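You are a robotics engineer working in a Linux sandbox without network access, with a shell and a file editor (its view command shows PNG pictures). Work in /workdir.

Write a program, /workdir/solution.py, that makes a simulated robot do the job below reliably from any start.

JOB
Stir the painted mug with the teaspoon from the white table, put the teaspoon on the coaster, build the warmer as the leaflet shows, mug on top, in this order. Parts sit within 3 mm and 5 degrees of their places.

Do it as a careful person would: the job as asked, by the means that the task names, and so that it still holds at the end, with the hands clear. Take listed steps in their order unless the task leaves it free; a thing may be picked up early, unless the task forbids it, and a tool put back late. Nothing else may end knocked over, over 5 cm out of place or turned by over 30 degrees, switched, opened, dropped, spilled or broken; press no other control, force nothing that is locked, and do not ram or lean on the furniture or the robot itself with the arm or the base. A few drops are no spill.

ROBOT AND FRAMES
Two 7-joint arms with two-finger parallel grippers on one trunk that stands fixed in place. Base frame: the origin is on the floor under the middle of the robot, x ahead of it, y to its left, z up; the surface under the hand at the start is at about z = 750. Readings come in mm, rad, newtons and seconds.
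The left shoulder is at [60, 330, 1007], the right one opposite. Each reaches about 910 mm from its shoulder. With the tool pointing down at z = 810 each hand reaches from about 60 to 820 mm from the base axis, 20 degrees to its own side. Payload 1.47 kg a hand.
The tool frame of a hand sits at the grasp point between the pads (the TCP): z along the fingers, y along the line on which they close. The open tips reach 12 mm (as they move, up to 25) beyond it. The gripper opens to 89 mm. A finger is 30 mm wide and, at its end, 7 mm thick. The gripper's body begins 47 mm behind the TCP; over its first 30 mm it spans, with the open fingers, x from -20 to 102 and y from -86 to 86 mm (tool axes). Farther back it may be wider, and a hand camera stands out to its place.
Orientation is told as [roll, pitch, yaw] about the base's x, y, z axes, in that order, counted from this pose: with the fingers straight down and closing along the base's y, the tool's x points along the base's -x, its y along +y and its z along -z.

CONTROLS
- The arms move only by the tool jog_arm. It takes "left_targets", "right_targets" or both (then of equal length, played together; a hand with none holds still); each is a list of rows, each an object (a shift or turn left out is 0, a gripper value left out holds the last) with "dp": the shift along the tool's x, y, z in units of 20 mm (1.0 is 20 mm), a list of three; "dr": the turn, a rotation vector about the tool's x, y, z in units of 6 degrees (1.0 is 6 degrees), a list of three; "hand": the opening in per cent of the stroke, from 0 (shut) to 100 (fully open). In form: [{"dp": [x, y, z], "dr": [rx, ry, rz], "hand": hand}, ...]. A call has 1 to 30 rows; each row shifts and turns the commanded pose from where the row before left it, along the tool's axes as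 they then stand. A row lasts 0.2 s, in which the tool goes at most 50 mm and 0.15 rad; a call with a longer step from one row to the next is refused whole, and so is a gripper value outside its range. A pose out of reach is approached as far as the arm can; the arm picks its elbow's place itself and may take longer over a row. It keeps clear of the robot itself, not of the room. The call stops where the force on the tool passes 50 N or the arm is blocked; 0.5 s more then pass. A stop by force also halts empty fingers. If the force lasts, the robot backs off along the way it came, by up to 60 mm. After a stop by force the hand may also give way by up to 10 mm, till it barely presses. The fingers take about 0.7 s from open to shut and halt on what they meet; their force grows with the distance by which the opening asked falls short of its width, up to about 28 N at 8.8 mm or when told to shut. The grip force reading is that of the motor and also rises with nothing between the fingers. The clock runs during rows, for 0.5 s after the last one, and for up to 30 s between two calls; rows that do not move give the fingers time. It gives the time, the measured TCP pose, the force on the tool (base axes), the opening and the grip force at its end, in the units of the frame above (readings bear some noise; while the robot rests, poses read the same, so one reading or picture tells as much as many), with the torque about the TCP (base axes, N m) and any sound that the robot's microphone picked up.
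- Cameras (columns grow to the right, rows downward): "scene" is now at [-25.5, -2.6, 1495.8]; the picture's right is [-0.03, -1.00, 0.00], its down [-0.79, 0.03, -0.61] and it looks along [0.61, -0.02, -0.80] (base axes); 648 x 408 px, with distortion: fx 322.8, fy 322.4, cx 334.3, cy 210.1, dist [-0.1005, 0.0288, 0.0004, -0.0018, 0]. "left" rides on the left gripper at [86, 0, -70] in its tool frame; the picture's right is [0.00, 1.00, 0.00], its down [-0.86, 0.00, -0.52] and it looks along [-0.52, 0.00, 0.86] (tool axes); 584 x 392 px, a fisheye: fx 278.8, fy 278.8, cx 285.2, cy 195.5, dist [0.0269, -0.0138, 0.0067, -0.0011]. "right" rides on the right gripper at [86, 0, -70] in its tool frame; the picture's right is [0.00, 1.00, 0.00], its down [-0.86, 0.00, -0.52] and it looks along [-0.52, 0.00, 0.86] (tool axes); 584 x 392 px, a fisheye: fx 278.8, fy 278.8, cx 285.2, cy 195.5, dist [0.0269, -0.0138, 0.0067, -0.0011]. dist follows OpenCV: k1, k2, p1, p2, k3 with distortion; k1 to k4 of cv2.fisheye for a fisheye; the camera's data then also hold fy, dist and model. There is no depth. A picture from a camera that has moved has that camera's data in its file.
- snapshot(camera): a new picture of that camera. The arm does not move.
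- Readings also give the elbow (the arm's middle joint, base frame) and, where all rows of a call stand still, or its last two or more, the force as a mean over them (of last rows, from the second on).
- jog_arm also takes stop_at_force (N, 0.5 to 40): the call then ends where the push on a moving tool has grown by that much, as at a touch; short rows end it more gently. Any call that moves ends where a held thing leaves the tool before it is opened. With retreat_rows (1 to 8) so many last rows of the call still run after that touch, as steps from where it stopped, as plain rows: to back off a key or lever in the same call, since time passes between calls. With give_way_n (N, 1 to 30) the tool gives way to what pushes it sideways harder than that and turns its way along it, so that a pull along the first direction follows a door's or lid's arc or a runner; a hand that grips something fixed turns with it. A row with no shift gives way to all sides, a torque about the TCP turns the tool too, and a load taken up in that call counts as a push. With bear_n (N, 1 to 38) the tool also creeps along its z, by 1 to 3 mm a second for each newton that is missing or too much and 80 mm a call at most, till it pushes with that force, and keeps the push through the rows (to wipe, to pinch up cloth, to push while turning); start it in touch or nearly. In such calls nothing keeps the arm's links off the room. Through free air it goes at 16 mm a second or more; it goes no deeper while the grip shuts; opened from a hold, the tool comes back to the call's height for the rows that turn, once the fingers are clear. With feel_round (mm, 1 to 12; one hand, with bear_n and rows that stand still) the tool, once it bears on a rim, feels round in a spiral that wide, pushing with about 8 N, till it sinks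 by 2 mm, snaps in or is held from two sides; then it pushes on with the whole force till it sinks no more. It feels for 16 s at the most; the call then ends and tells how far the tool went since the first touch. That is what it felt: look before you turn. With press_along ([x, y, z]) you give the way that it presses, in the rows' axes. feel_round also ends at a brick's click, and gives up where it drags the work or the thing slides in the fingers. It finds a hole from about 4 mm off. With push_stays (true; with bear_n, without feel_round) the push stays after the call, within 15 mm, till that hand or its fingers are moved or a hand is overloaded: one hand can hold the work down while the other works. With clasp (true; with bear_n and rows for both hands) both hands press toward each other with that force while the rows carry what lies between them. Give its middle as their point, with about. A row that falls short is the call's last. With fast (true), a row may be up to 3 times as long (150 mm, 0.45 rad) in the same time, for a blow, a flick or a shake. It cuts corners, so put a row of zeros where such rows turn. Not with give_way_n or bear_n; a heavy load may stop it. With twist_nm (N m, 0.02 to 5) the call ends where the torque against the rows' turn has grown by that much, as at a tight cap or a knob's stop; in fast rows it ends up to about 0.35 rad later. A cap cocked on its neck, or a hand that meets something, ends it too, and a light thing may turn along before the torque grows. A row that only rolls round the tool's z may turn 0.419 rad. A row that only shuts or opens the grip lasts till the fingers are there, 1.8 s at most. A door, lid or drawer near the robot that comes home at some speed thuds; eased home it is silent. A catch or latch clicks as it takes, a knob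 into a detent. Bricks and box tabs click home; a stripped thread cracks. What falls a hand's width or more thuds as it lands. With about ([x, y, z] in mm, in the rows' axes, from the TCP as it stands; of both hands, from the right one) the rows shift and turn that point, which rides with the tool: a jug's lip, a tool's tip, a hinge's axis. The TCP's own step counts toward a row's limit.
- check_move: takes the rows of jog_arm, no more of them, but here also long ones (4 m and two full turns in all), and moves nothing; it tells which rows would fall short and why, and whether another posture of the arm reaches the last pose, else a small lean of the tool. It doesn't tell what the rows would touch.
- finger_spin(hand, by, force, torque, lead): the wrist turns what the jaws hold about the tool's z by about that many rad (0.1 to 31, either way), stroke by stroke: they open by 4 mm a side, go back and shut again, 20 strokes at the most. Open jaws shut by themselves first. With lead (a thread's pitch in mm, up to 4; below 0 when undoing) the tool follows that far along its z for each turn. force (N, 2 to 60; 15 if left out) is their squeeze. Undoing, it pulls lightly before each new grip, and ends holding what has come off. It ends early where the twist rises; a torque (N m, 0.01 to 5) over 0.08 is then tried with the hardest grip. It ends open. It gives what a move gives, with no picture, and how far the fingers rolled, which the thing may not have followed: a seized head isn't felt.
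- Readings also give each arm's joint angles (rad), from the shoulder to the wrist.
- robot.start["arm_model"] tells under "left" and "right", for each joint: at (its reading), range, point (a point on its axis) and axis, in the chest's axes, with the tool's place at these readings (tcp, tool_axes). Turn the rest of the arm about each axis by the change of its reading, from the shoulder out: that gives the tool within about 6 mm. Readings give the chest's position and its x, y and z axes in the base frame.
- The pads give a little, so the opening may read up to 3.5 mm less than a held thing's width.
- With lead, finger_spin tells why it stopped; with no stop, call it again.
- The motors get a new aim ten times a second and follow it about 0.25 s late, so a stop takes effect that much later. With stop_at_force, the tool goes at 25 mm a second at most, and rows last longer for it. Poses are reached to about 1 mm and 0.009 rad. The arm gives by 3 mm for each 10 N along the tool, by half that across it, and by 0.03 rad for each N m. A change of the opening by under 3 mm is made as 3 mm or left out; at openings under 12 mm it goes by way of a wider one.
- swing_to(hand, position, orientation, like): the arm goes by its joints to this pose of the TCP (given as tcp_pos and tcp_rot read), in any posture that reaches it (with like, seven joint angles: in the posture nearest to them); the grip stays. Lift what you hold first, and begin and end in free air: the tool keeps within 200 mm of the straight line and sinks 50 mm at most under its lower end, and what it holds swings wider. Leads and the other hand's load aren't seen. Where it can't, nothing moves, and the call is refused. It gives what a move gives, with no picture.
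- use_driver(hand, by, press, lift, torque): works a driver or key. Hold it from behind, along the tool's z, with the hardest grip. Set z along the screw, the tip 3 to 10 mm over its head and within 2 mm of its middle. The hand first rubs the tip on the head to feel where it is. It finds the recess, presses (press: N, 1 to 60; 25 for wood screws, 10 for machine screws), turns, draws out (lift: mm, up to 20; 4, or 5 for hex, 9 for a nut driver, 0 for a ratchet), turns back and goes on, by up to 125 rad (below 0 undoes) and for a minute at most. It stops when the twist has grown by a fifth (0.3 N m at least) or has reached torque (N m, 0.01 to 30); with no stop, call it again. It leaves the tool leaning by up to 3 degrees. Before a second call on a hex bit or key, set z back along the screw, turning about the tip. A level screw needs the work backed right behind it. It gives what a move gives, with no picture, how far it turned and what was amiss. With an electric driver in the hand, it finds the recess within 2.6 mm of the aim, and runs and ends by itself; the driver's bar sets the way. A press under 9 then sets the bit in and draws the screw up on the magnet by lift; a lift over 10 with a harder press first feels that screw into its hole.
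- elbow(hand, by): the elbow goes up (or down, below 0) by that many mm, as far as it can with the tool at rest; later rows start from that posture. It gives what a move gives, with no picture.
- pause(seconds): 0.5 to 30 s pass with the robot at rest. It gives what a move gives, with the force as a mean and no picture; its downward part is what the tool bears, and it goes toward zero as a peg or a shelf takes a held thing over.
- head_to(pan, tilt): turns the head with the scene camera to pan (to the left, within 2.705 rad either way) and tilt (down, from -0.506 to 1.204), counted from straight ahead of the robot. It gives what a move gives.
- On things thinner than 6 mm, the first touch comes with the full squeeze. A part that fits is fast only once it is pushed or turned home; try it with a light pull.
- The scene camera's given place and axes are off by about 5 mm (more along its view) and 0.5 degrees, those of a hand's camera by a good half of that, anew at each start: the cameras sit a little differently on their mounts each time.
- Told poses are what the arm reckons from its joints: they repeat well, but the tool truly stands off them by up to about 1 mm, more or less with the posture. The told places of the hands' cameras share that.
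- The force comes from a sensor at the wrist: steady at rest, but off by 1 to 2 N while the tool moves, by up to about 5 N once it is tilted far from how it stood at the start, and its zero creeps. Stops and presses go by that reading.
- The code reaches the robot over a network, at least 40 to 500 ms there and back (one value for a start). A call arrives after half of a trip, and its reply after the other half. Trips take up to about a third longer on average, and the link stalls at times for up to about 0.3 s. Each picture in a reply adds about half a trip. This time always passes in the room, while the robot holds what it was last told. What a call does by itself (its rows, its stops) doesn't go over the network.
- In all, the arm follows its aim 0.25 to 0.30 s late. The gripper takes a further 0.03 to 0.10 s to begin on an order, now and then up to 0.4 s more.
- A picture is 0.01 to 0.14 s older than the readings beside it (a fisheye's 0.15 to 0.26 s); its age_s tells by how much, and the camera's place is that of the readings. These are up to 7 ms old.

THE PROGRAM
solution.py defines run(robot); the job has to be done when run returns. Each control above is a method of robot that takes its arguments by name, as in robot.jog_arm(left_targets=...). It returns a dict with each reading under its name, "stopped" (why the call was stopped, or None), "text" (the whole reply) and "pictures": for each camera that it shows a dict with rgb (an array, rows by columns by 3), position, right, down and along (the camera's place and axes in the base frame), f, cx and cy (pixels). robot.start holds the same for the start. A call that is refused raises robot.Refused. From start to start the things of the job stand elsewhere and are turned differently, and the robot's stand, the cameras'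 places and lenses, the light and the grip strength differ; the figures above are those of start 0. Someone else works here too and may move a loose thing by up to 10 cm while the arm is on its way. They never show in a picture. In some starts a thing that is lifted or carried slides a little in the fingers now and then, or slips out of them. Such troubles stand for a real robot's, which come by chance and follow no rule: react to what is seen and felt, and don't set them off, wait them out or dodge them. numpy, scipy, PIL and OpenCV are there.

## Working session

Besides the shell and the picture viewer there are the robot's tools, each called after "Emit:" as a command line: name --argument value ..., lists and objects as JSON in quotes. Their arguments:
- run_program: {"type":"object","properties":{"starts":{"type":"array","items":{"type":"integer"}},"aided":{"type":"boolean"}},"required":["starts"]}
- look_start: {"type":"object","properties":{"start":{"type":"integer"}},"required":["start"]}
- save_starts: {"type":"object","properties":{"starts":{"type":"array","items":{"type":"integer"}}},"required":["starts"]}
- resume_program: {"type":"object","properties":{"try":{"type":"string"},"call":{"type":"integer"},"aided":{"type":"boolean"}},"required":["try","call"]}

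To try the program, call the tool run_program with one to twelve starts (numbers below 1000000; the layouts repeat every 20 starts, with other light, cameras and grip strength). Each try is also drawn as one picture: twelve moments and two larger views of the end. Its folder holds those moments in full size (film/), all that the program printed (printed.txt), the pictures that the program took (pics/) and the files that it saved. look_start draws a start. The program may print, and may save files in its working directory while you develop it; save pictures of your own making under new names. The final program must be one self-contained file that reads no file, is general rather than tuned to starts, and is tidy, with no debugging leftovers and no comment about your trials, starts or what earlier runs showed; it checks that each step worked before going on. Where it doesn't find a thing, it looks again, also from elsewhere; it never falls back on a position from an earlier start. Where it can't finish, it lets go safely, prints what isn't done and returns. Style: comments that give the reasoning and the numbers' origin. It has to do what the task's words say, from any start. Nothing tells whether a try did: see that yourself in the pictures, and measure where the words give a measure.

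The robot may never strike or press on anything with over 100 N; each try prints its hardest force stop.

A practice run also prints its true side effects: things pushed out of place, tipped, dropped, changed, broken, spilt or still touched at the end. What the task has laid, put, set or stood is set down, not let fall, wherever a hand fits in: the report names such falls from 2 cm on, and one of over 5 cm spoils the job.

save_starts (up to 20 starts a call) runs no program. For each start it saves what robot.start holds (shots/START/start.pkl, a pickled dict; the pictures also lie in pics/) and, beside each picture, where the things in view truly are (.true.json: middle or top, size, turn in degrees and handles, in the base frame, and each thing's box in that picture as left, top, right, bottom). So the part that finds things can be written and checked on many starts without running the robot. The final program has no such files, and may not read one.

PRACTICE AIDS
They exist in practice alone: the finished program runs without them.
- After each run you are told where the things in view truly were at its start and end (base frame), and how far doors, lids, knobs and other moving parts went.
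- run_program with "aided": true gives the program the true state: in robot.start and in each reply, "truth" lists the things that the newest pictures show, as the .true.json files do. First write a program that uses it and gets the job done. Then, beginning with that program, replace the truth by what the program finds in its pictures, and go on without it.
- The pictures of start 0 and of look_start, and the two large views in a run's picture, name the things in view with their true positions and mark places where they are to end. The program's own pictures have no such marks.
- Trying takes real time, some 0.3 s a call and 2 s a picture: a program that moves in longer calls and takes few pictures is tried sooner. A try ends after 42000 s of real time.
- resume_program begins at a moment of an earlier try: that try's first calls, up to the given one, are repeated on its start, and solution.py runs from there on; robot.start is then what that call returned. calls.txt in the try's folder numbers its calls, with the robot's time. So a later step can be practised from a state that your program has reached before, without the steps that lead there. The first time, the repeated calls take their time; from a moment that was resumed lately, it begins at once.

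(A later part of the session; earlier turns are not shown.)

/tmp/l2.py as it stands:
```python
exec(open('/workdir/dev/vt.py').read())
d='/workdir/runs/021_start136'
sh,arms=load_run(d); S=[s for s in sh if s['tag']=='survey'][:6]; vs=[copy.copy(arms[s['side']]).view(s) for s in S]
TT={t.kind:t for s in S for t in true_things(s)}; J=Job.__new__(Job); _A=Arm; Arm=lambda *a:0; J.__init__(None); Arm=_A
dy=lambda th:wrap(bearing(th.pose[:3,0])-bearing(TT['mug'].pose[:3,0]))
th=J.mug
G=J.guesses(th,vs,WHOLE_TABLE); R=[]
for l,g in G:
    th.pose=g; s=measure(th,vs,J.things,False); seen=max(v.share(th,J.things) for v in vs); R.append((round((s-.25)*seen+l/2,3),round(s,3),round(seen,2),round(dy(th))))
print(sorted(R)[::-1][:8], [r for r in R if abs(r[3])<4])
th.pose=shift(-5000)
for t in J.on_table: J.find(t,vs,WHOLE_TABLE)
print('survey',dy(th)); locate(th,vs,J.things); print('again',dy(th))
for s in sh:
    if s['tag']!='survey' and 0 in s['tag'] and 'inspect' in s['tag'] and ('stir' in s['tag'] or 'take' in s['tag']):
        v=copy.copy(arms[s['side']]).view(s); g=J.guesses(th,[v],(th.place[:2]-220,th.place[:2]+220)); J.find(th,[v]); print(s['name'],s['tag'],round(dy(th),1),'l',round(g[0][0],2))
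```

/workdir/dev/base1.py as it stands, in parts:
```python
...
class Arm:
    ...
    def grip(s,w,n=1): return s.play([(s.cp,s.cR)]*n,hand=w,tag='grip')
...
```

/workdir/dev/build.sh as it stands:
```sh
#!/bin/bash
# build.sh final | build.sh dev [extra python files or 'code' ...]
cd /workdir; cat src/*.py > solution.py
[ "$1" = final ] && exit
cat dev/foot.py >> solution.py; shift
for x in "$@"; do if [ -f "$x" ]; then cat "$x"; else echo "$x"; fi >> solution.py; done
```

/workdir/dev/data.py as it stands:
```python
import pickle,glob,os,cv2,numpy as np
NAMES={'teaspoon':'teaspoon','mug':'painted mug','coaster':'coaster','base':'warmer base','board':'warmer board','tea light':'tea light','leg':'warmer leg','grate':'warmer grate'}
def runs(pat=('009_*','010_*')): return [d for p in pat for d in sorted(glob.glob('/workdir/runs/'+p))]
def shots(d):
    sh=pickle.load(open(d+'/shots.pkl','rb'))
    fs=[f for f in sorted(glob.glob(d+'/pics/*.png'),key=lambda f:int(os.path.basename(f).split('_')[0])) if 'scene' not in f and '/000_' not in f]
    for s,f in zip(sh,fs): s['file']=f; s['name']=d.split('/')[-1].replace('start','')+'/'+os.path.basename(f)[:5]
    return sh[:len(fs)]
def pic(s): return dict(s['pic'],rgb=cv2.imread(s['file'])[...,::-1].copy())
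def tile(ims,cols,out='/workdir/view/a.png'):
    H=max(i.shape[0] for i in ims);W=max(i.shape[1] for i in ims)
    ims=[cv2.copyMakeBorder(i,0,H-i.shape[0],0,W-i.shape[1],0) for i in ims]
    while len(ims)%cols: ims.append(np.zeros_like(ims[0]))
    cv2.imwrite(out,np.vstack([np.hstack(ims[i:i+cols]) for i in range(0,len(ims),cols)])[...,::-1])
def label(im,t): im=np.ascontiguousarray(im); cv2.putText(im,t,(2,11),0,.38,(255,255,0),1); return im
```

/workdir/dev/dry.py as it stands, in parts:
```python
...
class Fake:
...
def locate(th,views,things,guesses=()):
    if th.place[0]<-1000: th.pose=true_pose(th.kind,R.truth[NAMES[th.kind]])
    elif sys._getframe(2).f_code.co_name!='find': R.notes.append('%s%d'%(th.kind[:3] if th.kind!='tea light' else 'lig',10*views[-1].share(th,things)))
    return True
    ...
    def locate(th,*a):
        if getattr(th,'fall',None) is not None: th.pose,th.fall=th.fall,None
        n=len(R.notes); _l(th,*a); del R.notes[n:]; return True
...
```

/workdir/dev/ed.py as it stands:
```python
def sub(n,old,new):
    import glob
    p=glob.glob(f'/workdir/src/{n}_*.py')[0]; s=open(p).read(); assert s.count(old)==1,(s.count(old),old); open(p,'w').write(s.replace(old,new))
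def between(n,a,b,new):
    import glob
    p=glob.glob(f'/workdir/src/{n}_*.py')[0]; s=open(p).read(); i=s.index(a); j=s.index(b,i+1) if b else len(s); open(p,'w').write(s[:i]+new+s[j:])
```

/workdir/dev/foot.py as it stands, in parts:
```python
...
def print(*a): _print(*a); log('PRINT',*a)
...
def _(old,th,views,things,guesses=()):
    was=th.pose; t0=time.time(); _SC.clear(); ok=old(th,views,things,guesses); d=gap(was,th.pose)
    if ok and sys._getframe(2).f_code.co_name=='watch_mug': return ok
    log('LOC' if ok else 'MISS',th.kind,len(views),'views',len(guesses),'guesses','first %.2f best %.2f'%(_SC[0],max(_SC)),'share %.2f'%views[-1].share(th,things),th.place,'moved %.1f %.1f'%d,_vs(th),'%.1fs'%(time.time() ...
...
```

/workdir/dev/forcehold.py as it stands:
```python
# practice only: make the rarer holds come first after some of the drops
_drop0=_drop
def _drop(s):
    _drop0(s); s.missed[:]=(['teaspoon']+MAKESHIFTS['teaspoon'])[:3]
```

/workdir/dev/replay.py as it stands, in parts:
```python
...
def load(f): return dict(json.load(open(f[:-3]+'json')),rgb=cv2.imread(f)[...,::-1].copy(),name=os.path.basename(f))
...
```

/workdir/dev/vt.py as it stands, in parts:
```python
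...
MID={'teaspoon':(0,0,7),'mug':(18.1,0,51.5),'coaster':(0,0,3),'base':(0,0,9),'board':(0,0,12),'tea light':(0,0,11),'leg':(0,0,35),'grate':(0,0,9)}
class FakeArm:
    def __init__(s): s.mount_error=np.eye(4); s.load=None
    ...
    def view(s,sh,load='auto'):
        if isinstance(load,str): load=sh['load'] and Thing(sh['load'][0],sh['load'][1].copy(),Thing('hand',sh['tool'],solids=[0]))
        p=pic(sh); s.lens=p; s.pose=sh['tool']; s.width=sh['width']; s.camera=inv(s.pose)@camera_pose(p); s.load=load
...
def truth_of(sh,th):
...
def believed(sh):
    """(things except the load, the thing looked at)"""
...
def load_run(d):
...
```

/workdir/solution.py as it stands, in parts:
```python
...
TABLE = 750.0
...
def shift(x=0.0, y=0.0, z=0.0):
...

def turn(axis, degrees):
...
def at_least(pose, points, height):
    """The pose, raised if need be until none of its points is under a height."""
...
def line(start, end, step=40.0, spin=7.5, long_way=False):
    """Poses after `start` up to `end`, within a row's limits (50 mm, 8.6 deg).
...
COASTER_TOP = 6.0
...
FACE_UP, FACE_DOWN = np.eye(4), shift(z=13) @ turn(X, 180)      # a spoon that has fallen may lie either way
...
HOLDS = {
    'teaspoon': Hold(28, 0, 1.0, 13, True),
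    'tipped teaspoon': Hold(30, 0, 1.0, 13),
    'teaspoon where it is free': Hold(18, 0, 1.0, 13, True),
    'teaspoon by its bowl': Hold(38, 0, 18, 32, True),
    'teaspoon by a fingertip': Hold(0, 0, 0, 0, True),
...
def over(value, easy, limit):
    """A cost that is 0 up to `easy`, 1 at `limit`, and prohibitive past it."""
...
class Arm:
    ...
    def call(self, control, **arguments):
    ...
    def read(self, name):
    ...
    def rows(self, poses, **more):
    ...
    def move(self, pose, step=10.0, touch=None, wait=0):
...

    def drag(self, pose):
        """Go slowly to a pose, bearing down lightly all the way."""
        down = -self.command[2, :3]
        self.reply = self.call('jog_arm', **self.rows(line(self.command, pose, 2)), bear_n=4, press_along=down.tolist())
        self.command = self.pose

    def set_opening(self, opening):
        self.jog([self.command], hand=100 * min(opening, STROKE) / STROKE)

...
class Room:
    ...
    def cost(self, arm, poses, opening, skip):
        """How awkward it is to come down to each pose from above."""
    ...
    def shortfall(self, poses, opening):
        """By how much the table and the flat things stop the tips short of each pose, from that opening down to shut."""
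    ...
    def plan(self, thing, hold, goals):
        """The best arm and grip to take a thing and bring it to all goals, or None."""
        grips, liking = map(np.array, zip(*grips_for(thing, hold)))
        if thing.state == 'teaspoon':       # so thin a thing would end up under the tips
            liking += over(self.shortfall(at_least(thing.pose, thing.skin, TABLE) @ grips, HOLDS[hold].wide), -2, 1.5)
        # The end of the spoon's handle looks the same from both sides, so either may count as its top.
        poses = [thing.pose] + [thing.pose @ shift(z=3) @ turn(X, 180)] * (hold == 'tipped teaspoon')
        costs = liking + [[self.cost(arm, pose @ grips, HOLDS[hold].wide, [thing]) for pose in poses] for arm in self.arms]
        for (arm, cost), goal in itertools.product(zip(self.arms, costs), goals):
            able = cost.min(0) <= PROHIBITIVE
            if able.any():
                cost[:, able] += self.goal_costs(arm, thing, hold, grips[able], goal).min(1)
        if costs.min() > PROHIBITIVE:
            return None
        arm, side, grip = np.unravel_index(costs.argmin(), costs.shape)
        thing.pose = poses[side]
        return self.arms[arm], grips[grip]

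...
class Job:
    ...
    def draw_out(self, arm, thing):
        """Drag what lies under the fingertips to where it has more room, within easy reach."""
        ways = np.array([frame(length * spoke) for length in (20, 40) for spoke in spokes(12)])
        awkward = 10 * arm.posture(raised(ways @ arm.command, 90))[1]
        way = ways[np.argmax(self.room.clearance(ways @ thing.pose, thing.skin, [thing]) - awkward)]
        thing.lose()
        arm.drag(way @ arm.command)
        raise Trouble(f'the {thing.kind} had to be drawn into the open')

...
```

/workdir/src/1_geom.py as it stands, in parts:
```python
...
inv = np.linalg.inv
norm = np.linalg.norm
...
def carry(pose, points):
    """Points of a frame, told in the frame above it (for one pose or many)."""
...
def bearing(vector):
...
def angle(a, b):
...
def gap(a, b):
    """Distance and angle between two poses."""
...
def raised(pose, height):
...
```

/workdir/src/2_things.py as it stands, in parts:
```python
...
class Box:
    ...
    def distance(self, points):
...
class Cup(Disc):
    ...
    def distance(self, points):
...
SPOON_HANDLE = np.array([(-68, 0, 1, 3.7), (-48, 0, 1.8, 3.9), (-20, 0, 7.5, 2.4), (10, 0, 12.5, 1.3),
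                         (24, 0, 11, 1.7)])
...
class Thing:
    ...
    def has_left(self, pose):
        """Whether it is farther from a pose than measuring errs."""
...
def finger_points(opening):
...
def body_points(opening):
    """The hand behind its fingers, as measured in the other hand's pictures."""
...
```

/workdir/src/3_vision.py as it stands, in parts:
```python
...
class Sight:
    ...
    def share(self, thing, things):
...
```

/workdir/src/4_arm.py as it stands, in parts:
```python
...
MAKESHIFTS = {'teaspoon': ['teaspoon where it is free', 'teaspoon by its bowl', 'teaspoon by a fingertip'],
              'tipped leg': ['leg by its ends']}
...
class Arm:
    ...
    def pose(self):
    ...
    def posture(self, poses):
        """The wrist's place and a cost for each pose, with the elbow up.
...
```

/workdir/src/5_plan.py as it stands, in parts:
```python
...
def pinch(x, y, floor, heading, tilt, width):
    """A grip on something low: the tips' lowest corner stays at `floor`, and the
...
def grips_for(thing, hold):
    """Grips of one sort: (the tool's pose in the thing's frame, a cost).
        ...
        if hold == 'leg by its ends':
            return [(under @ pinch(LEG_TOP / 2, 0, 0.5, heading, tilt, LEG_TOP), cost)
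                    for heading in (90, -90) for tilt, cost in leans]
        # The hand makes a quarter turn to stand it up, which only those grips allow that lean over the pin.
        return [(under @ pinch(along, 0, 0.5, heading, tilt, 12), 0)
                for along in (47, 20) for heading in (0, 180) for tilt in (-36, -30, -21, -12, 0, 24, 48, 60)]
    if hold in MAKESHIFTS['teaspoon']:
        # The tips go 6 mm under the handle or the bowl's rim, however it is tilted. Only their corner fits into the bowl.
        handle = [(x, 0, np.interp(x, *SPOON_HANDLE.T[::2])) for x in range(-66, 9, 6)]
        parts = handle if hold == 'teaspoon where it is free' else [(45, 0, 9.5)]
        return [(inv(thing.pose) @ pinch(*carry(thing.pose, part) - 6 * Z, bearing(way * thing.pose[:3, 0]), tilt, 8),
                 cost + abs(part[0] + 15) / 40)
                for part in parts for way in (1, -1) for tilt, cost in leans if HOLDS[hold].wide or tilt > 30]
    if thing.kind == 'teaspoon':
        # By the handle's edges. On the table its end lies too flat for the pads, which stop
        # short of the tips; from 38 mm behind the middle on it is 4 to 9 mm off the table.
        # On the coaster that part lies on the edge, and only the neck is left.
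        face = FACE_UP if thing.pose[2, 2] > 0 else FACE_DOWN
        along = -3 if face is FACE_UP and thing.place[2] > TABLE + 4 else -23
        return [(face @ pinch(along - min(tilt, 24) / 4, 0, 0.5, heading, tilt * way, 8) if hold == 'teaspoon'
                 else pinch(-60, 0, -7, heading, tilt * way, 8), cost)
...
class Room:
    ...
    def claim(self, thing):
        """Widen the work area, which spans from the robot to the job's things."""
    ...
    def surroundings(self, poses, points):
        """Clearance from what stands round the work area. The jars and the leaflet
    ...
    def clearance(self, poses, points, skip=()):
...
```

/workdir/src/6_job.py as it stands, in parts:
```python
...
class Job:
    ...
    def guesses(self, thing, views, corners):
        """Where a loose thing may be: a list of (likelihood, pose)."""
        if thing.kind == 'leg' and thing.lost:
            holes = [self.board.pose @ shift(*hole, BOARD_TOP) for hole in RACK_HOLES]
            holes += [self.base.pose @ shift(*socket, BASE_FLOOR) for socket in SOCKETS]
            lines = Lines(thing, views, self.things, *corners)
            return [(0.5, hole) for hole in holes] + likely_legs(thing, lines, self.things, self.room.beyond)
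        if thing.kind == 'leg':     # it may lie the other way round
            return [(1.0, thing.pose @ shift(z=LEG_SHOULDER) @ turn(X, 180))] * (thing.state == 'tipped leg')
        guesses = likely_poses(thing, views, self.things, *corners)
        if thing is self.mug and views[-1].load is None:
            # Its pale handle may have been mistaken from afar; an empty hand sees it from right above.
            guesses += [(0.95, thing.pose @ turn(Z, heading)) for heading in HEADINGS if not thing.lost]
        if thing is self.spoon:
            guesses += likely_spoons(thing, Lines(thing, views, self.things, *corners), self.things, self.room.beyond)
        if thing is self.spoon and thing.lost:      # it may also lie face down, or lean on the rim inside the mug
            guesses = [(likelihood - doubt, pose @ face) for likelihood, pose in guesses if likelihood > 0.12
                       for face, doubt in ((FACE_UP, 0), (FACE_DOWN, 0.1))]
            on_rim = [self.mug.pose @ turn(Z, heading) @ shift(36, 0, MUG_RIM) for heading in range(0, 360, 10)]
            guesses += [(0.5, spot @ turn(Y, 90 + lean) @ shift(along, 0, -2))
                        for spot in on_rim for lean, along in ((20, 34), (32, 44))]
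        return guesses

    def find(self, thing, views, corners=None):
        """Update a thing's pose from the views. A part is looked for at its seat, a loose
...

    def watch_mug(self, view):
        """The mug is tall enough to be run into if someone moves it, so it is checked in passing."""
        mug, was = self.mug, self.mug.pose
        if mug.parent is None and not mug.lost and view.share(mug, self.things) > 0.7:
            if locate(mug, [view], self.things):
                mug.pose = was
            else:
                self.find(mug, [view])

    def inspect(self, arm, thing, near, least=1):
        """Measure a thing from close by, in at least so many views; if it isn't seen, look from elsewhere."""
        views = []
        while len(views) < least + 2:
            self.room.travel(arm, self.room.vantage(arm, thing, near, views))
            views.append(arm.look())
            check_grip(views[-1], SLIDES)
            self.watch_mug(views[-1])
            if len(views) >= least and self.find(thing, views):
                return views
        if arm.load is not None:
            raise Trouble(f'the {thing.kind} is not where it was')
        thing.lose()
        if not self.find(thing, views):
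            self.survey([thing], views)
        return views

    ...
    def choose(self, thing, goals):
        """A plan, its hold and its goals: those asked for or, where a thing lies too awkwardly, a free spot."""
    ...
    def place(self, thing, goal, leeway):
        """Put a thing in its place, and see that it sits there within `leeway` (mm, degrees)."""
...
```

```bash
cd /workdir && python3 - <<'E'
exec(open('dev/ed.py').read())
sub(6,"        arm.move(way @ arm.command, 4, touch=6)\n","        arm.drag(way @ arm.command)\n")
sub(4,"""    def set_opening(self, opening):""","""    def drag(self, pose):
        \"\"\"Go slowly to a pose, bearing down lightly all the way.\"\"\"
        down = -self.command[2, :3]
        self.reply = self.call('jog_arm', **self.rows(line(self.command, pose, 2)), bear_n=4, press_along=down.tolist())
        self.command = self.pose

    def set_opening(self, opening):""")
E
sed -i 's/{1:2,2:3}.get(_K\[0\]%4,0)/3/' dev/forcehold.py; sed -i 's/for _ in range(200):/for _ in range(2000):/; s/for _ in range(8): yield/for _ in range(4): yield/' dev/spoondrops.py
dev/build.sh dev dev/spoondrops.py dev/forcehold.py; tail -3 runs/025_start173/calls.txt | cut -c1-150
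```

```text
407 705.2 s elbow
408 706.3 s jog_arm
409 707.7 s jog_arm
```

Emit:
resume_program --try "025_start173" --call 290 --aided true

```text
start 173: the program ran to its end; ended at 907 s after 170 calls; force stops 0; side effects: teaspoon was let fall 5 cm into its place; picture: runs/026_start173/film.png
truly, at the start (base frame, mm): teaspoon middle [458.0, -211.0, 757.0], turned 170.0 degrees; painted mug middle [476.0, 27.0, 801.0], turned -116.0 degrees; coaster middle [597.0, -355.0, 753.0], turned 13.0 degrees; warmer base middle [698.0, -155.0, 759.0], turned -54.0 degrees; warmer leg middle [592.0, 147.0, 793.0], turned -90.0 degrees; warmer leg middle [632.0, 147.0, 793.0], turned -90.0 degrees; warmer leg middle [592.0, 111.0, 793.0], turned -90.0 degrees; warmer leg middle [632.0, 111.0, 793.0], turned -90.0 degrees; tea light middle [628.0, 51.0, 769.0], turned -15.0 degrees; warmer grate middle [725.0, 105.0, 775.0], turned -90.0 degrees
truly, at the end (base frame, mm): teaspoon middle [743.0, -120.0, 757.0], turned -55.0 degrees; painted mug middle [476.0, 27.0, 801.0], turned -116.0 degrees; coaster middle [597.0, -355.0, 753.0], turned 13.0 degrees; warmer base middle [663.0, -174.0, 759.0], turned -60.0 degrees; warmer leg middle [592.0, 147.0, 793.0], turned -90.0 degrees; warmer leg middle [632.0, 147.0, 793.0], turned -90.0 degrees; warmer leg middle [592.0, 111.0, 793.0], turned -90.0 degrees; warmer leg middle [632.0, 111.0, 793.0], turned -90.0 degrees; tea light middle [628.0, 51.0, 769.0], turned -15.0 degrees; warmer grate middle [725.0, 105.0, 775.0], turned -90.0 degrees
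truly, parts that move: kitchen scale tare button slides from 0 (shut) to 2 (open) mm: -0 at the start, -0 to -0 on the way, -0 at the end; syrup bottle flip lid turns from 0 (shut) to 150 (open) degrees: -0 at the start, -0 to -0 on the way, -0 at the end
```

```bash
cd /workdir && dev/D 026; grep -v "snap\|None$\| check " runs/026_start173/log.txt | cut -c1-200 | head -4; grep "^LOC teaspoon\|^PLAN\|^PRINT\|^MISS\|^WRONG\|^TRUTH" runs/026_start173/log.txt | grep -v None | cut -c1-165; grep -B3 "drawn into" runs/026_start173/log.txt | cut -c1-330
```

```text
173: W.73/t13 <aside> !the teaspoon had to be d <free> !missed <free> !missed W.69/t18 !room W.70/t18 !room W.71/t18 !room W.70/t18 !room W.79/t18 !Stopped
   . 15 622 577.4 r 11 [ 706.5 -157.1 1069.6] h -52 t 36 F [-0.7  0.4  0.2] w 88.8 j [ 36  33 -16  65 -27  75  80]
   . 16 625 580.2 r swing_to [ 399.6 -640.4 1079.6] h -20 t 0 F [ 0.1 -0.4 -0.9] w 88.8 j [-23  -4 -19 103  -1  81 -21]
   . 18 628 583.9 l 15 [ 449.5  330.3 1080.1] h -25 t 40 F [0.8 1.5 1.7] w 88.8 j [  2 -44  -9 149  20  41 -43]
   . 21 633 587.6 l 14 [ 449.6   -0.1 1079.4] h -20 t 40 F [0.8 1.5 1.9] w 88.8 j [-10 -28  49 133  14  29  13]
LOC teaspoon 6 views 18 guesses first 0.00 best 0.58 share 0.00 [ 641.1 -598.2  749.4] moved 5722.0 82.8 ERR [-111.9 -483.1   -0.6] tilt 1/13 dyaw 134.8 1.6s
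WRONG [753.0, -115.0, 757.0] -52.0 13
TRUTHFIT 0.73 err [-0.9  0.7  2.7] tilt 9/13 dyaw 1.0
LOC teaspoon 6 views 0 guesses first 0.71 best 0.71 share 0.82 [ 751.7 -114.9  749.6] moved 3.2 8.5 err [-1.2  0.  -0.4] tilt 1/13 dyaw 0.2 0.1s
PLAN teaspoon by a fingertip table right -52 36 0.1s
LOC teaspoon 3 views 18 guesses first 0.65 best 0.65 share 0.87 [ 751.2 -114.9  750.2] moved 0.7 0.7 err [-1.8  0.2  0.2] tilt 0/13 dyaw 0.3 0.8s
PRINT the teaspoon had to be drawn into the open; trying again
LOC teaspoon 3 views 96 guesses first 0.69 best 0.69 share 0.70 [ 742.9 -118.2  753.7] moved 9.6 17.1 ERR [-1.3  0.8  3.4] tilt 17/13 dyaw 0.4 1.8s
PLAN teaspoon where it is free table right -55 48 0.1s
LOC teaspoon 3 views 18 guesses first 0.72 best 0.72 share 0.69 [ 741.8 -116.7  753.9] moved 1.9 2.4 ERR [-2.7  2.2  3.7] tilt 14/13 dyaw 0.3 1.0s
LOC teaspoon 1 views 0 guesses first 0.76 best 0.76 share 0.73 [ 741.8 -115.7  753.9] moved 1.0 1.4 ERR [-2.8  3.2  3.7] tilt 13/13 dyaw 0.2 0.0s
PRINT the fingers missed the teaspoon; trying again
LOC teaspoon 3 views 96 guesses first 0.42 best 0.68 share 0.61 [ 738.3 -121.8  759.3] moved 8.3 16.6 ERR [-2.5 -1.1  8.9] tilt 19/18 dyaw 2.3 1.9s
PLAN teaspoon where it is free table left -53 24 0.5s
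LOC teaspoon 3 views 18 guesses first 0.54 best 0.57 share 0.64 [ 739.3 -121.2  758.4] moved 1.4 6.3 ERR [-1.4 -0.6  8. ] tilt 20/18 dyaw -4.1 1.1s
LOC teaspoon 1 views 0 guesses first 0.63 best 0.63 share 0.61 [ 739.5 -121.3  758.3] moved 0.3 0.9 ERR [-1.2 -0.7  7.9] tilt 20/18 dyaw -4.8 0.0s
PRINT the fingers missed the teaspoon; trying again
LOC teaspoon 3 views 96 guesses first 0.39 best 0.66 share 0.13 [478.3  18.6 814.7] moved 301.1 130.6 ERR [-269.4  134.1   55. ] tilt 113/18 dyaw 66.3 2.4s
WRONG [743.0, -120.0, 757.0] -55.0 18
TRUTHFIT 0.69 err [-2.6 -0.   1.6] tilt 20/18 dyaw -0.6
PRINT no hand had the reach and the room for the teaspoon; trying again
LOC teaspoon 3 views 96 guesses first 0.37 best 0.91 share 0.93 [ 744.5 -116.9  779. ] moved 11.5 158.9 ERR [-0.9  1.8 15.5] tilt 157/18 dyaw 2.8 2.8s
WRONG [743.0, -120.0, 757.0] -55.0 18
TRUTHFIT 0.70 err [-2.1  0.   0.5] tilt 19/18 dyaw -1.5
PRINT no hand had the reach and the room for the teaspoon; trying again
LOC teaspoon 3 views 96 guesses first 0.37 best 0.58 share 0.91 [ 744.6 -117.7  778.4] moved 11.2 162.4 ERR [-0.5  1.2 14.8] tilt 160/18 dyaw 2.5 3.1s
WRONG [743.0, -120.0, 757.0] -55.0 18
TRUTHFIT 0.71 err [-2.2  0.1  1. ] tilt 20/18 dyaw -1.3
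PRINT no hand had the reach and the room for the teaspoon; trying again
LOC teaspoon 3 views 96 guesses first 0.38 best 0.70 share 0.86 [ 745.1 -118.2  778.4] moved 11.2 161.5 ERR [-0.2  0.8 14.9] tilt 159/18 dyaw 2.6 2.8s
WRONG [743.0, -120.0, 757.0] -55.0 18
TRUTHFIT 0.70 err [-2.2  0.2  0.7] tilt 19/18 dyaw -1.3
PRINT no hand had the reach and the room for the teaspoon; trying again
LOC teaspoon 3 views 92 guesses first 0.38 best 0.88 share 0.13 [489.7  27.5 813.3] moved 294.7 121.1 ERR [-251.9  141.6   52.8] tilt 121/18 dyaw 155.7 2.5s
WRONG [743.0, -120.0, 757.0] -55.0 18
TRUTHFIT 0.79 err [-0.  -0.4  0.9] tilt 19/18 dyaw 0.6
PRINT Stopped: no hand had the reach and the room for the teaspoon. Not done: stirring, the teaspoon on the coaster, the tea light, leg 1, leg 2, leg 3, leg 4, the g
   . 52 753 666.6 r 9 [ 776.3 -145.7  783.6] h -52 t 36 F [-0.6  0.2  0.2] w 0.0 j [ 40  68 -33  58  -7  51  84] stopped in row 7 (right hand): touch
   . 53 754 667.4 r 1 [ 776.3 -145.8  783.7] h -52 t 36 F [-1.   0.2 -0.4] w 0.0 j [ 40  68 -33  58  -7  51  84]
   . 54 764 672.0 r 20 [ 741.9 -165.   783.4] h -52 t 37 F [1.5 2.3 4.5] w 0.0 j [ 46  59 -35  77  -9  42  86]
PRINT the teaspoon had to be drawn into the open; trying again
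```

```bash
cd /workdir && python3 - <<'E'
exec(open('dev/ed.py').read())
between(6,"    def watch_mug(self, view):","    def inspect(",'''    def watch(self, thing, view):
        """Check in passing that a loose thing is still where it was."""
        was = thing.pose
        if thing.parent is None and not thing.lost and view.share(thing, self.things) > 0.7:
            if locate(thing, [view], self.things) and not thing.has_left(was):
                thing.pose = was
            else:
                self.find(thing, [view])

''')
sub(6,"""            self.watch_mug(views[-1])
""","""            # If moved, the mug is tall enough to be run into; the others tell how a lost thing may lie.
            for other in [self.mug] + [self.base, self.coaster, self.board] * thing.lost:
                self.watch(other, views[-1])
""")
E
sed -i "s/=='watch_mug'/=='watch'/" dev/foot.py
cat > /tmp/w1.py <<'E'
exec(open('/workdir/dev/vt.py').read())
N=collections.Counter()
for d in runs(sys.argv[1:]):
    sh,arms=load_run(d)
    for s in sh:
        if s['tag']=='survey' or s['tag'][0]!='inspect': continue
        things,_=believed(s); v=arms[s['side']].view(s); J=Job.__new__(Job); _A=Arm; Arm=lambda *a:0; J.__init__(None); Arm=_A; J.things=things
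        for th in things:
            if th.kind=='mug' and th.place[2]<760 or th.kind in('base','coaster','board') and not s['load']:
                if th.kind=='mug': J.mug=th
                was=th.pose; t=truth_of(s,th); N[th.kind]+=v.share(th,things)>.7; J.watch(th,v)
                if gap(was,th.pose)[0]>.01:
                    e=lambda P:norm(carry(P,MID[th.kind])-t.centre) if t else -1
                    print(s['name'],th.kind,'%.0f->%.0f'%(e(was),e(th.pose)),end='; ',flush=True)
print(N)
E
export OMP_NUM_THREADS=1; (timeout 560 python3 /tmp/w1.py '020_*' '024_*' '022_*' > /tmp/w1.txt 2>&1 &); timeout 560 python3 /tmp/w1.py '025_*' '026_*' '021_*' | cut -c1-3000; sleep 20; cut -c1-3000 /tmp/w1.txt
```

```text
025_177/492_r mug 2->12; 025_178/294_l coaster 71->2; 025_178/324_l coaster 71->4; 025_178/359_l coaster 71->1; 025_178/382_l coaster 69->3; 025_178/385_l coaster 69->4; 025_178/398_l coaster 69->4; 025_178/418_l coaster 69->0; 025_178/421_l coaster 69->1; 025_178/434_l coaster 69->1; 025_178/464_l coaster 69->4; 025_178/501_l coaster 69->3; 025_178/513_l coaster 69->4; 025_178/535_l coaster 69->2; 025_178/538_l coaster 69->2; 025_178/562_l coaster 69->2; 025_178/565_l coaster 69->4; 025_178/571_l coaster 69->2; 021_135/292_l coaster 1->9; Counter({'base': np.int64(490), 'coaster': np.int64(431), 'mug': np.int64(292), 'board': np.int64(72)})
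020_122/170_l base 61->1; 020_122/201_l base 61->3; 020_122/304_l mug 1->5; 020_124/165_r mug 3->13; 020_124/281_r coaster 3->11; 020_124/313_r mug 3->15; 020_125/393_r mug 1->30; 020_125/603_l mug 1->34; 024_164/100_r mug 1->4; 024_164/190_l mug 1->20; 024_165/084_r mug 2->7; 024_165/530_r coaster 4->4; 024_165/627_r coaster 4->3; 024_166/242_r base 8->2; 024_166/274_r base 8->0; 024_166/278_r base 8->1; 024_166/281_r base 8->1; 024_166/285_r base 8->1; 024_166/306_r base 8->1; 024_166/309_r base 8->1; 024_166/312_r base 8->1; 024_166/316_r base 8->1; 024_166/319_r base 8->1; 024_166/322_r base 8->1; 024_166/344_r base 9->1; 024_166/347_r base 9->1; 024_166/373_r base 9->1; 024_167/249_r mug 1->5; 024_169/250_r base 7->1; 024_169/277_r base 6->1; 024_169/281_r base 6->1; 024_169/290_r base 6->2; 024_169/297_r base 6->2; 024_169/301_r base 6->1; 024_169/349_r base 6->1; 024_169/358_r base 6->2; 024_169/361_r base 6->1; 024_169/365_r base 6->1; 024_169/414_r base 6->1; 024_169/418_r base 6->1; 024_169/421_r base 6->2; 024_169/424_r base 6->1; 024_169/427_r base 6->1; 024_169/430_r base 6->1; 024_169/480_r base 6->1; 024_169/484_r base 6->1; 024_169/490_r base 6->1; 024_169/507_r base 6->1; 024_169/514_r base 6->1; 024_169/517_r base 6->1; 024_169/520_r base 6->2; 024_169/570_r base 6->1; 024_169/599_r base 6->1; 
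```

```bash
cd /workdir && pkill -f w1.py; python3 - <<'E'
exec(open('dev/ed.py').read())
sub(6,"""            if locate(thing, [view], self.things) and not thing.has_left(was):
                thing.pose = was
""","""            if locate(thing, [view], self.things) and gap(was, thing.pose)[0] < 6:
                thing.pose = was
""")
E
export OMP_NUM_THREADS=1; (timeout 400 python3 /tmp/w1.py 020_start124 020_start125 > /tmp/w1.txt 2>&1 &); timeout 400 python3 /tmp/w1.py 025_start177 024_start164 024_start165 | cut -c1-600; cut -c1-600 /tmp/w1.txt; dev/build.sh final; awk 'length>120{print FILENAME":"FNR": "$0}' src/*.py
```

```text
024_165/530_r coaster 4->4; 024_165/627_r coaster 4->3; Counter({'base': np.int64(146), 'coaster': np.int64(118), 'mug': np.int64(76), 'board': np.int64(0)})
020_124/281_r coaster 3->11; 020_124/313_r mug 3->15; 020_125/393_r mug 1->30; 020_125/603_l mug 1->34; Counter({'coaster': np.int64(82), 'mug': np.int64(67), 'board': np.int64(52), 'base': np.int64(42)})
src/5_plan.py:33:         # The tips go 6 mm under the handle or the bowl's rim, however it is tilted. Only their corner fits into the bowl.
src/5_plan.py:139:         """By how much the table and the flat things stop the tips short of each pose, from that opening down to shut."""
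src/5_plan.py:151:         costs = liking + [[self.cost(arm, pose @ grips, HOLDS[hold].wide, [thing]) for pose in poses] for arm in self.arms]
src/6_job.py:34:         seats = [turn(Z, heading) @ shift(-6, 0, COASTER_TOP) @ face for heading in HEADINGS for face in (FACE_UP, FACE_DOWN)]
```

```bash
cd /workdir && python3 - <<'E'
exec(open('dev/ed.py').read())
sub(5,"        # The tips go 6 mm under the handle or the bowl's rim, however it is tilted. Only their corner fits into the bowl.\n",
"        # The tips go 6 mm under the handle or the bowl's rim, however it is tilted.\n        # To drag it they must lean, since only their corner fits into the bowl.\n")
sub(5,'''"""By how much the table and the flat things stop the tips short of each pose, from that opening down to shut."""''',
'''"""By how much the table and the flat things stop the tips short of each pose, up to that opening."""''')
sub(5,"""        costs = liking + [[self.cost(arm, pose @ grips, HOLDS[hold].wide, [thing]) for pose in poses] for arm in self.arms]
""","""        costs = liking + [[self.cost(arm, pose @ grips, wide, [thing]) for pose in poses] for arm in self.arms]
""")
sub(5,"""        if thing.state == 'teaspoon':       # so thin a thing would end up under the tips
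            liking += over(self.shortfall(at_least(thing.pose, thing.skin, TABLE) @ grips, HOLDS[hold].wide), -2, 1.5)
""","""        wide = HOLDS[hold].wide
        if thing.state == 'teaspoon':       # so thin a thing would end up under the tips
            liking += over(self.shortfall(at_least(thing.pose, thing.skin, TABLE) @ grips, wide), -2, 1.5)
""")
sub(6,"""        seats = [turn(Z, heading) @ shift(-6, 0, COASTER_TOP) @ face for heading in HEADINGS for face in (FACE_UP, FACE_DOWN)]
""","""        seats = [turn(Z, heading) @ shift(-6, 0, COASTER_TOP) @ face
                 for heading in HEADINGS for face in (FACE_UP, FACE_DOWN)]
""")
E
sed "s/end='; '/'axis moved %.1f'%gap(was,th.pose)[0],'share %.2f'%v.share(th,things),'dist %.0f'%norm(v.pose[:3,3]-th.place),end='; '/" /tmp/w1.py > /tmp/w2.py; export OMP_NUM_THREADS=1; timeout 400 python3 /tmp/w2.py 020_start124 020_start125 | cut -c1-600; dev/build.sh final; awk 'length>120' solution.py; python3 -m pyflakes solution.py 2>&1 | head; timeout 200 python3 dev/dry.py 7 | sed 's/ x//g' | cut -c1-120
```

```text
020_124/281_r coaster 3->11 axis moved 9.3 share 0.74 dist 647; 020_124/313_r mug 3->15 axis moved 1.3 share 0.99 dist 357; 020_125/393_r mug 1->30 axis moved 5.2 share 0.98 dist 470; 020_125/603_l mug 1->34 axis moved 1.2 share 0.90 dist 463; Counter({'coaster': np.int64(82), 'mug': np.int64(67), 'board': np.int64(52), 'base': np.int64(42)})
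python3.13: No module named pyflakes
7 sim 480 cpu 18 mug10 bas10 coa10 boa2 lig10 tea3 tea10 tea10 mug10 mug10 mug10 mug10 E10 coa10 coa5 tea10 mug7 lig10 l
```

```bash
cd /workdir && python3 - <<'E'
exec(open('dev/ed.py').read())
sub(6,"""        if thing is self.mug and views[-1].load is None:
""","""        if thing is self.mug and views[-1].load is None and angle(views[-1].pose[:3, 3] - thing.place, Z) < 25:
""")
E
export OMP_NUM_THREADS=1; (timeout 400 python3 /tmp/w2.py 020_start124 020_start125 | cut -c1-400 > /tmp/w1.txt &); python3 /tmp/l2.py | tail -1; sleep 45; cat /tmp/w1.txt; dev/build.sh dev dev/spoondrops.py dev/forcehold.py
```

```text
021_136/375_l ['inspect', 0, 'take', 'place'] 0.3 l 0.67
020_124/281_r coaster 3->11 axis moved 9.3 share 0.74 dist 647; 020_124/313_r mug 3->15 axis moved 3.4 share 1.00 dist 360; Counter({'coaster': np.int64(82), 'mug': np.int64(67), 'board': np.int64(52), 'base': np.int64(42)})
```

Emit:
resume_program --try "025_start173" --call 290 --aided true

```text
start 173: the program ran to its end; ended at 1129 s after 280 calls; force stops 0; side effects: teaspoon was let fall 3 cm into its place; picture: runs/027_start173/film.png
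truly, at the start (base frame, mm): teaspoon middle [458.0, -211.0, 757.0], turned 170.0 degrees; painted mug middle [476.0, 27.0, 801.0], turned -116.0 degrees; coaster middle [597.0, -355.0, 753.0], turned 13.0 degrees; warmer base middle [698.0, -155.0, 759.0], turned -54.0 degrees; warmer leg middle [592.0, 147.0, 793.0], turned -90.0 degrees; warmer leg middle [632.0, 147.0, 793.0], turned -90.0 degrees; warmer leg middle [592.0, 111.0, 793.0], turned -90.0 degrees; warmer leg middle [632.0, 111.0, 793.0], turned -90.0 degrees; tea light middle [628.0, 51.0, 769.0], turned -15.0 degrees; warmer grate middle [725.0, 105.0, 775.0], turned -90.0 degrees
truly, at the end (base frame, mm): teaspoon middle [699.0, -233.0, 757.0], turned 29.0 degrees; painted mug middle [476.0, 27.0, 801.0], turned -116.0 degrees; coaster middle [597.0, -355.0, 753.0], turned 13.0 degrees; warmer base middle [664.0, -170.0, 759.0], turned -63.0 degrees; warmer leg middle [592.0, 147.0, 793.0], turned -90.0 degrees; warmer leg middle [632.0, 147.0, 793.0], turned -90.0 degrees; warmer leg middle [592.0, 111.0, 793.0], turned -90.0 degrees; warmer leg middle [632.0, 111.0, 793.0], turned -90.0 degrees; tea light middle [628.0, 51.0, 769.0], turned -15.0 degrees; warmer grate middle [725.0, 105.0, 775.0], turned -90.0 degrees
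truly, parts that move: syrup bottle flip lid turns from 0 (shut) to 150 (open) degrees: -0 at the start, -0 to -0 on the way, -0 at the end; kitchen scale tare button slides from 0 (shut) to 2 (open) mm: -0 at the start, -0 to -0 on the way, -0 at the end
```

```bash
cd /workdir && dev/D 027; grep "^LOC teaspoon\|^LOC base\|^PLAN\|^PRINT\|^MISS\|^WRONG\|^INJECT" runs/027_start173/log.txt | grep -v None | cut -c1-150 | tail -32
```

```text
173: W.71/t13 <aside> !the teaspoon had to be d <free> held6.0 <n> held8.0 OK
  1 base: <aside> !the teaspoon had to be d <aside> held7.2 <n> held8.5 OK
  2 base: !room !room !room !room !room !room !room !Stopped
PLAN teaspoon mug right 0 24 0.1s
LOC teaspoon 1 views 18 guesses first 0.72 best 0.72 share 1.00 [430.7 209.9 750.3] moved 0.6 0.5 err [-1.3 -0.1  0.3] tilt 0/0 dyaw 0.3 0.3s
LOC teaspoon 1 views 0 guesses first 0.68 best 0.68 share 1.00 [429.8 209.7 750.9] moved 1.1 0.4 err [-2.3 -0.3  0.9] tilt 1/0 dyaw 0.1 0.0s
INJECT 1 base
LOC teaspoon 3 views 92 guesses first 0.62 best 0.81 share 1.00 [681.6 -92.3 761.1] moved 12.1 12.3 err [-0.5  1.7 -0.1] tilt 13/20 dyaw -0.4 2.6s
PLAN teaspoon by a fingertip table left -79 48 0.3s
LOC teaspoon 3 views 18 guesses first 0.71 best 0.72 share 1.00 [681.7 -90.9 761. ] moved 1.5 1.9 err [-0.6  3.  -0.2] tilt 13/20 dyaw -0.4 1.2s
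PRINT the teaspoon had to be drawn into the open; trying again
LOC teaspoon 3 views 92 guesses first 0.29 best 0.71 share 1.00 [668.2 -62.7 762.3] moved 30.3 11.1 ERR [-0.9  3.6  1.1] tilt 13/16 dyaw 0.2 3.0s
PLAN teaspoon table left -81 33 0.2s
LOC teaspoon 1 views 10 guesses first 0.76 best 0.76 share 1.00 [668.3 -62.5 762.4] moved 0.3 0.9 ERR [-0.7  3.8  1.2] tilt 13/16 dyaw -0.1 0.2s
LOC teaspoon 1 views 0 guesses first 0.78 best 0.78 share 1.00 [668.9 -62.7 762.6] moved 0.6 0.7 ERR [-0.2  3.8  1.4] tilt 14/16 dyaw -0.3 0.0s
PLAN teaspoon mug right 0 0 0.1s
LOC teaspoon 1 views 18 guesses first 0.67 best 0.67 share 1.00 [ 431.4 -211.7  749.6] moved 4.0 2.3 err [-1.6  0.3 -0.4] tilt 0/3 dyaw -1.2 0.4s
LOC teaspoon 1 views 0 guesses first 0.69 best 0.69 share 1.00 [ 430.9 -211.1  751.4] moved 1.9 1.6 err [-2.2  0.9  1.4] tilt 1/3 dyaw -0.2 0.0s
INJECT 2 base
LOC teaspoon 3 views 88 guesses first 0.53 best 0.73 share 1.00 [ 698.3 -232.3  750.4] moved 14.4 26.8 err [-0.7  0.7  0.4] tilt 1/5 dyaw -0.8 1.4s
PRINT no hand had the reach and the room for the teaspoon; trying again
LOC teaspoon 3 views 92 guesses first 0.75 best 0.75 share 0.87 [ 697.8 -232.5  751.1] moved 0.6 0.1 err [-1.1  0.5  1.1] tilt 1/5 dyaw -0.8 2.1s
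PRINT no hand had the reach and the room for the teaspoon; trying again
LOC teaspoon 3 views 92 guesses first 0.76 best 0.76 share 1.00 [ 697.9 -232.4  751.2] moved 0.4 0.4 err [-1.1  0.6  1.2] tilt 0/5 dyaw -0.6 3.1s
PRINT no hand had the reach and the room for the teaspoon; trying again
LOC teaspoon 3 views 88 guesses first 0.73 best 0.73 share 1.00 [ 697.6 -232.5  750.8] moved 0.5 1.0 err [-1.5  0.4  0.8] tilt 1/5 dyaw -0.8 3.0s
PRINT no hand had the reach and the room for the teaspoon; trying again
LOC teaspoon 3 views 92 guesses first 0.76 best 0.76 share 0.86 [ 697.8 -232.4  750.5] moved 0.4 1.1 err [-1.1  0.7  0.5] tilt 0/5 dyaw -0.6 3.1s
PRINT no hand had the reach and the room for the teaspoon; trying again
LOC teaspoon 3 views 92 guesses first 0.75 best 0.75 share 1.00 [ 697.9 -232.5  750.9] moved 0.5 0.3 err [-1.   0.5  0.9] tilt 1/5 dyaw -0.7 2.8s
PRINT no hand had the reach and the room for the teaspoon; trying again
LOC teaspoon 3 views 88 guesses first 0.74 best 0.74 share 1.00 [ 697.7 -232.6  750.2] moved 0.6 1.0 err [-1.3  0.4  0.2] tilt 0/5 dyaw -0.8 2.9s
PRINT no hand had the reach and the room for the teaspoon; trying again
LOC teaspoon 3 views 92 guesses first 0.76 best 0.76 share 1.00 [ 697.8 -232.7  750.8] moved 0.4 0.7 err [-1.3  0.3  0.8] tilt 1/5 dyaw -0.8 3.2s
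PRINT Stopped: no hand had the reach and the room for the teaspoon. Not done: the tea light, leg 1, leg 2, leg 3, leg 4, the grate, the mug on top, th
```

```bash
cd /workdir && python3 - <<'E'
exec(open('dev/ed.py').read())
sub(5,"""        handle = [(x, 0, np.interp(x, *SPOON_HANDLE.T[::2])) for x in range(-66, 9, 6)]
        parts = handle if hold == 'teaspoon where it is free' else [(45, 0, 9.5)]
""","""        parts = {'teaspoon where it is free': [(x, 0, np.interp(x, *SPOON_HANDLE.T[::2])) for x in range(-66, 9, 6)],
                 'teaspoon by its bowl': [(45, 0, 9.5)],
                 'teaspoon by a fingertip': [(45, y, 9.5) for y in (0, 5, -5)]}[hold]
""")
sub(5,"""                 cost + abs(part[0] + 15) / 40)""","""                 cost + abs(part[0] + 15) / 40 + abs(part[1]) / 2)""")
E
cat > /tmp/p2.py <<'E'
exec(open('/workdir/dev/vt.py').read())
import pickle
class R: start=pickle.load(open('/workdir/shots/3/start.pkl','rb'))
for d in ('027_start173','024_start168'):
    s=[x for x in pickle.load(open(f'/workdir/runs/{d}/shots.pkl','rb'))][-1]
    J=Job(R)
    for th,(k,p,_) in zip(J.things,s['things']): th.pose=p; J.room.claim(th)
    try: (arm,grip),hold,_=J.choose(J.spoon,[J.dip,J.lay]); print(d,J.spoon.place,hold,arm.side,grip[:3,3])
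    except Trouble as e: print(d,e)
E
python3 /tmp/p2.py
```

```text
027_start173 no hand had the reach and the room for the teaspoon
024_start168 [ 600.25 -101.65  751.09] teaspoon by a fingertip left [41.28  6.86 31.61]
```

```bash
cd /workdir && cat >> /tmp/p2.py <<'E'
    if d[:3]=='027':
        th=J.spoon; G,l=map(np.array,zip(*grips_for(th,'teaspoon by a fingertip'))); P=th.pose@G; r=J.room
        print('short',r.shortfall(P,0).round()); print('finger',r.clearance(raised(P,3),finger_points(0),[th]).round()); print('surround',r.surroundings(P,body_points(0)).round()); print('body',r.clearance(P,body_points(0),[th]).round())
        for a in J.arms: print(a.side,a.posture(P)[1].round())
        print('gap',J.base.distance(carry(th.pose,th.skin)).min(), J.base.distance(carry(th.pose,[(45,0,6),(-60,0,3)])))
E
python3 /tmp/p2.py
```

```text
027_start173 no hand had the reach and the room for the teaspoon
short [-4. -4. -4. -4. -4. -4. -4. -4. -4. -4. -4. -4.]
finger [ 2.  1.  2.  2.  1. -1.  1.  2.  7.  6.  6.  6.]
surround [   0.    5.  -70. -112.    5.    9.  -68. -109.   -4.    0.  -72. -114.]
body [15. 10. 20. 20. 15. 10. 20. 20. 15. 10. 20. 20.]
left [ 773.  744. 1314. 1443.  752.  722. 1294. 1424.  795.  766. 1334. 1462.]
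right [ 329.  320.  877. 1113.  328.  324.  872. 1108.  329.  315.  883. 1118.]
gap 1.3434023495364045 [15.33 16.93]
024_start168 [ 600.25 -101.65  751.09] teaspoon by a fingertip left [41.28  6.86 31.61]
```

```bash
cd /workdir && python3 - <<'E'
exec(open('dev/ed.py').read())
sub(5,"if HOLDS[hold].wide or tilt > 30]","if HOLDS[hold].wide or tilt > 20]")
E
python3 /tmp/p2.py | grep start; dev/build.sh dev dev/spoondrops.py dev/forcehold.py; tail -1 runs/027_start173/calls.txt; grep -A4 "^INJECT 2" runs/027_start173/log.txt | cut -c1-90; head -3 runs/027_start173/calls.txt
```

```text
027_start173 no hand had the reach and the room for the teaspoon
024_start168 [ 600.25 -101.65  751.09] teaspoon by a fingertip left [41.28  6.86 31.61]
570 1128.9 s jog_arm
INJECT 2 base
   . 209 397 964.9 r 1 [ 692.6 -243.4  834.5] h 42 t -7 F [ 0.5 -0.3 -0.3] w 0.0 j [ -6  4
   . 210 397 965.9 r 1 [ 692.6 -243.4  834.5] h 42 t -7 F [ 0.4 -0.2 -0.3] w 14.0 j [ -6  
   . 211 398 967.2 r 3 [ 692.7 -243.1  864.4] h 42 t -7 F [ 0.7  0.  -0.2] w 14.0 j [ -5  
   . 212 399 968.7 r 1 [ 692.7 -244.2  864. ] h 42 t -7 F [ 0.5  0.  -0.3] w 88.8 j [ -5  
1 0.1 s check_move
2 6.7 s jog_arm
3 6.8 s check_move
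```

```bash
cd /workdir && cat >> /tmp/p2.py <<'E'
        H=range(0,360,30); T=(0,12,24,36,48); c=carry(th.pose,(45,0,9.5))-6*Z
        for t in T:
            P=np.array([pinch(*c,bearing(th.pose[:3,0])+h,t,8) for h in H]); print('t',t,np.minimum(np.min([r.cost(a,P,0,[th]) for a in J.arms],axis=0),999).round().astype(int),r.shortfall(P,0).round().astype(int))
        P=np.array([pinch(*c,bearing(th.pose[:3,0])+180,-t,8) for t in T]); print('neg',r.cost(J.arms[1],P,0,[th]).round())
E
python3 /tmp/p2.py | grep "^t \|^neg\|^right"
```

```text
right [   2.  329.  320.  635.  877. 1113.    2.  328.  324.  629.  872. 1108.    1.  329.  315.  641.  883. 1118.]
t 0 [999 957 999 999 999 317 965 957 999 999 999 999] [-4 -4 14 -4 14 -4 -4 -4 14 -4 14 -4]
t 12 [923 968 999 999 401 777 451 383 841 797 780 825] [-4 -4  9  9  9  8 -4 -4 -4 -4 -4 -4]
t 24 [786 996 999 387 583 999 678 547 338 602 569 657] [-4 -4  5  5  5  4 -4 -4 -4 -4 -4 -4]
t 36 [329 999 999 483 772 999 911 718 409   5   7 366] [-4 -4  1  1  1 -1 -4 -4 -4 -4 -4 -4]
t 48 [327 999 999 582 954 999 999 884 487   6 369 398] [-4 -4 -2 -4 -2 -4 -4 -4 -4 -4 -4 -4]
neg [965. 871. 787. 329. 327.]
```

```bash
cd /workdir && python3 - <<'E'
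exec(open('dev/ed.py').read())
between(5,"    if hold in MAKESHIFTS['teaspoon']:","    if thing.kind == 'teaspoon':","""    if hold == 'teaspoon by a fingertip':       # only a corner of the shut tips fits into the bowl
        return [(inv(thing.pose) @ pinch(*carry(thing.pose, (45, y, 3.5)), heading, tilt, 8), cost + abs(y) / 2)
                for y in (0, 5, -5) for heading in HEADINGS for tilt, cost in leans[3:]]
    if hold in MAKESHIFTS['teaspoon']:
        # The tips go 6 mm under the handle or the bowl's rim, however it is tilted.
        handle = [(x, 0, np.interp(x, *SPOON_HANDLE.T[::2])) for x in range(-66, 9, 6)]
        parts = handle if hold == 'teaspoon where it is free' else [(45, 0, 9.5)]
        return [(inv(thing.pose) @ pinch(*carry(thing.pose, part) - 6 * Z, bearing(way * thing.pose[:3, 0]), tilt, 8),
                 cost + abs(part[0] + 15) / 40) for part in parts for way in (1, -1) for tilt, cost in leans]
""")
E
sed -i '/^    if d\[:3\]/,$d' /tmp/p2.py; time python3 /tmp/p2.py; dev/build.sh dev dev/spoondrops.py dev/forcehold.py
```

```text
027_start173 [ 697.74 -232.61  750.35] teaspoon by a fingertip right [45.02  4.07 32.59]
024_start168 [ 600.25 -101.65  751.09] teaspoon by a fingertip left [41.59  7.37 31.73]
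real	0m3.804s
user	0m3.603s
sys	0m0.335s
```

Emit:
resume_program --try "027_start173" --call 502 --aided true

```text
start 173: the program ran to its end; ended at 1811 s after 410 calls; force stops 0; side effects: none; picture: runs/028_start173/film.png
truly, at the start (base frame, mm): teaspoon middle [458.0, -211.0, 757.0], turned 170.0 degrees; painted mug middle [476.0, 27.0, 801.0], turned -116.0 degrees; coaster middle [597.0, -355.0, 753.0], turned 13.0 degrees; warmer base middle [698.0, -155.0, 759.0], turned -54.0 degrees; warmer leg middle [592.0, 147.0, 793.0], turned -90.0 degrees; warmer leg middle [632.0, 147.0, 793.0], turned -90.0 degrees; warmer leg middle [592.0, 111.0, 793.0], turned -90.0 degrees; warmer leg middle [632.0, 111.0, 793.0], turned -90.0 degrees; tea light middle [628.0, 51.0, 769.0], turned -15.0 degrees; warmer grate middle [725.0, 105.0, 775.0], turned -90.0 degrees
truly, at the end (base frame, mm): teaspoon middle [429.0, 211.0, 757.0], turned 2.0 degrees; painted mug middle [476.0, 27.0, 801.0], turned -116.0 degrees; coaster middle [597.0, -355.0, 753.0], turned 13.0 degrees; warmer base middle [669.0, -175.0, 759.0], turned -60.0 degrees; warmer leg middle [592.0, 147.0, 793.0], turned -90.0 degrees; warmer leg middle [632.0, 147.0, 793.0], turned -90.0 degrees; warmer leg middle [592.0, 111.0, 793.0], turned -90.0 degrees; warmer leg middle [632.0, 111.0, 793.0], turned -90.0 degrees; tea light middle [628.0, 51.0, 769.0], turned -15.0 degrees; warmer grate middle [725.0, 105.0, 775.0], turned -90.0 degrees
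truly, parts that move: syrup bottle flip lid turns from 0 (shut) to 150 (open) degrees: -0 at the start, -0 to -0 on the way, -0 at the end; kitchen scale tare button slides from 0 (shut) to 2 (open) mm: -0 at the start, -0 to -0 on the way, -0 at the end
```

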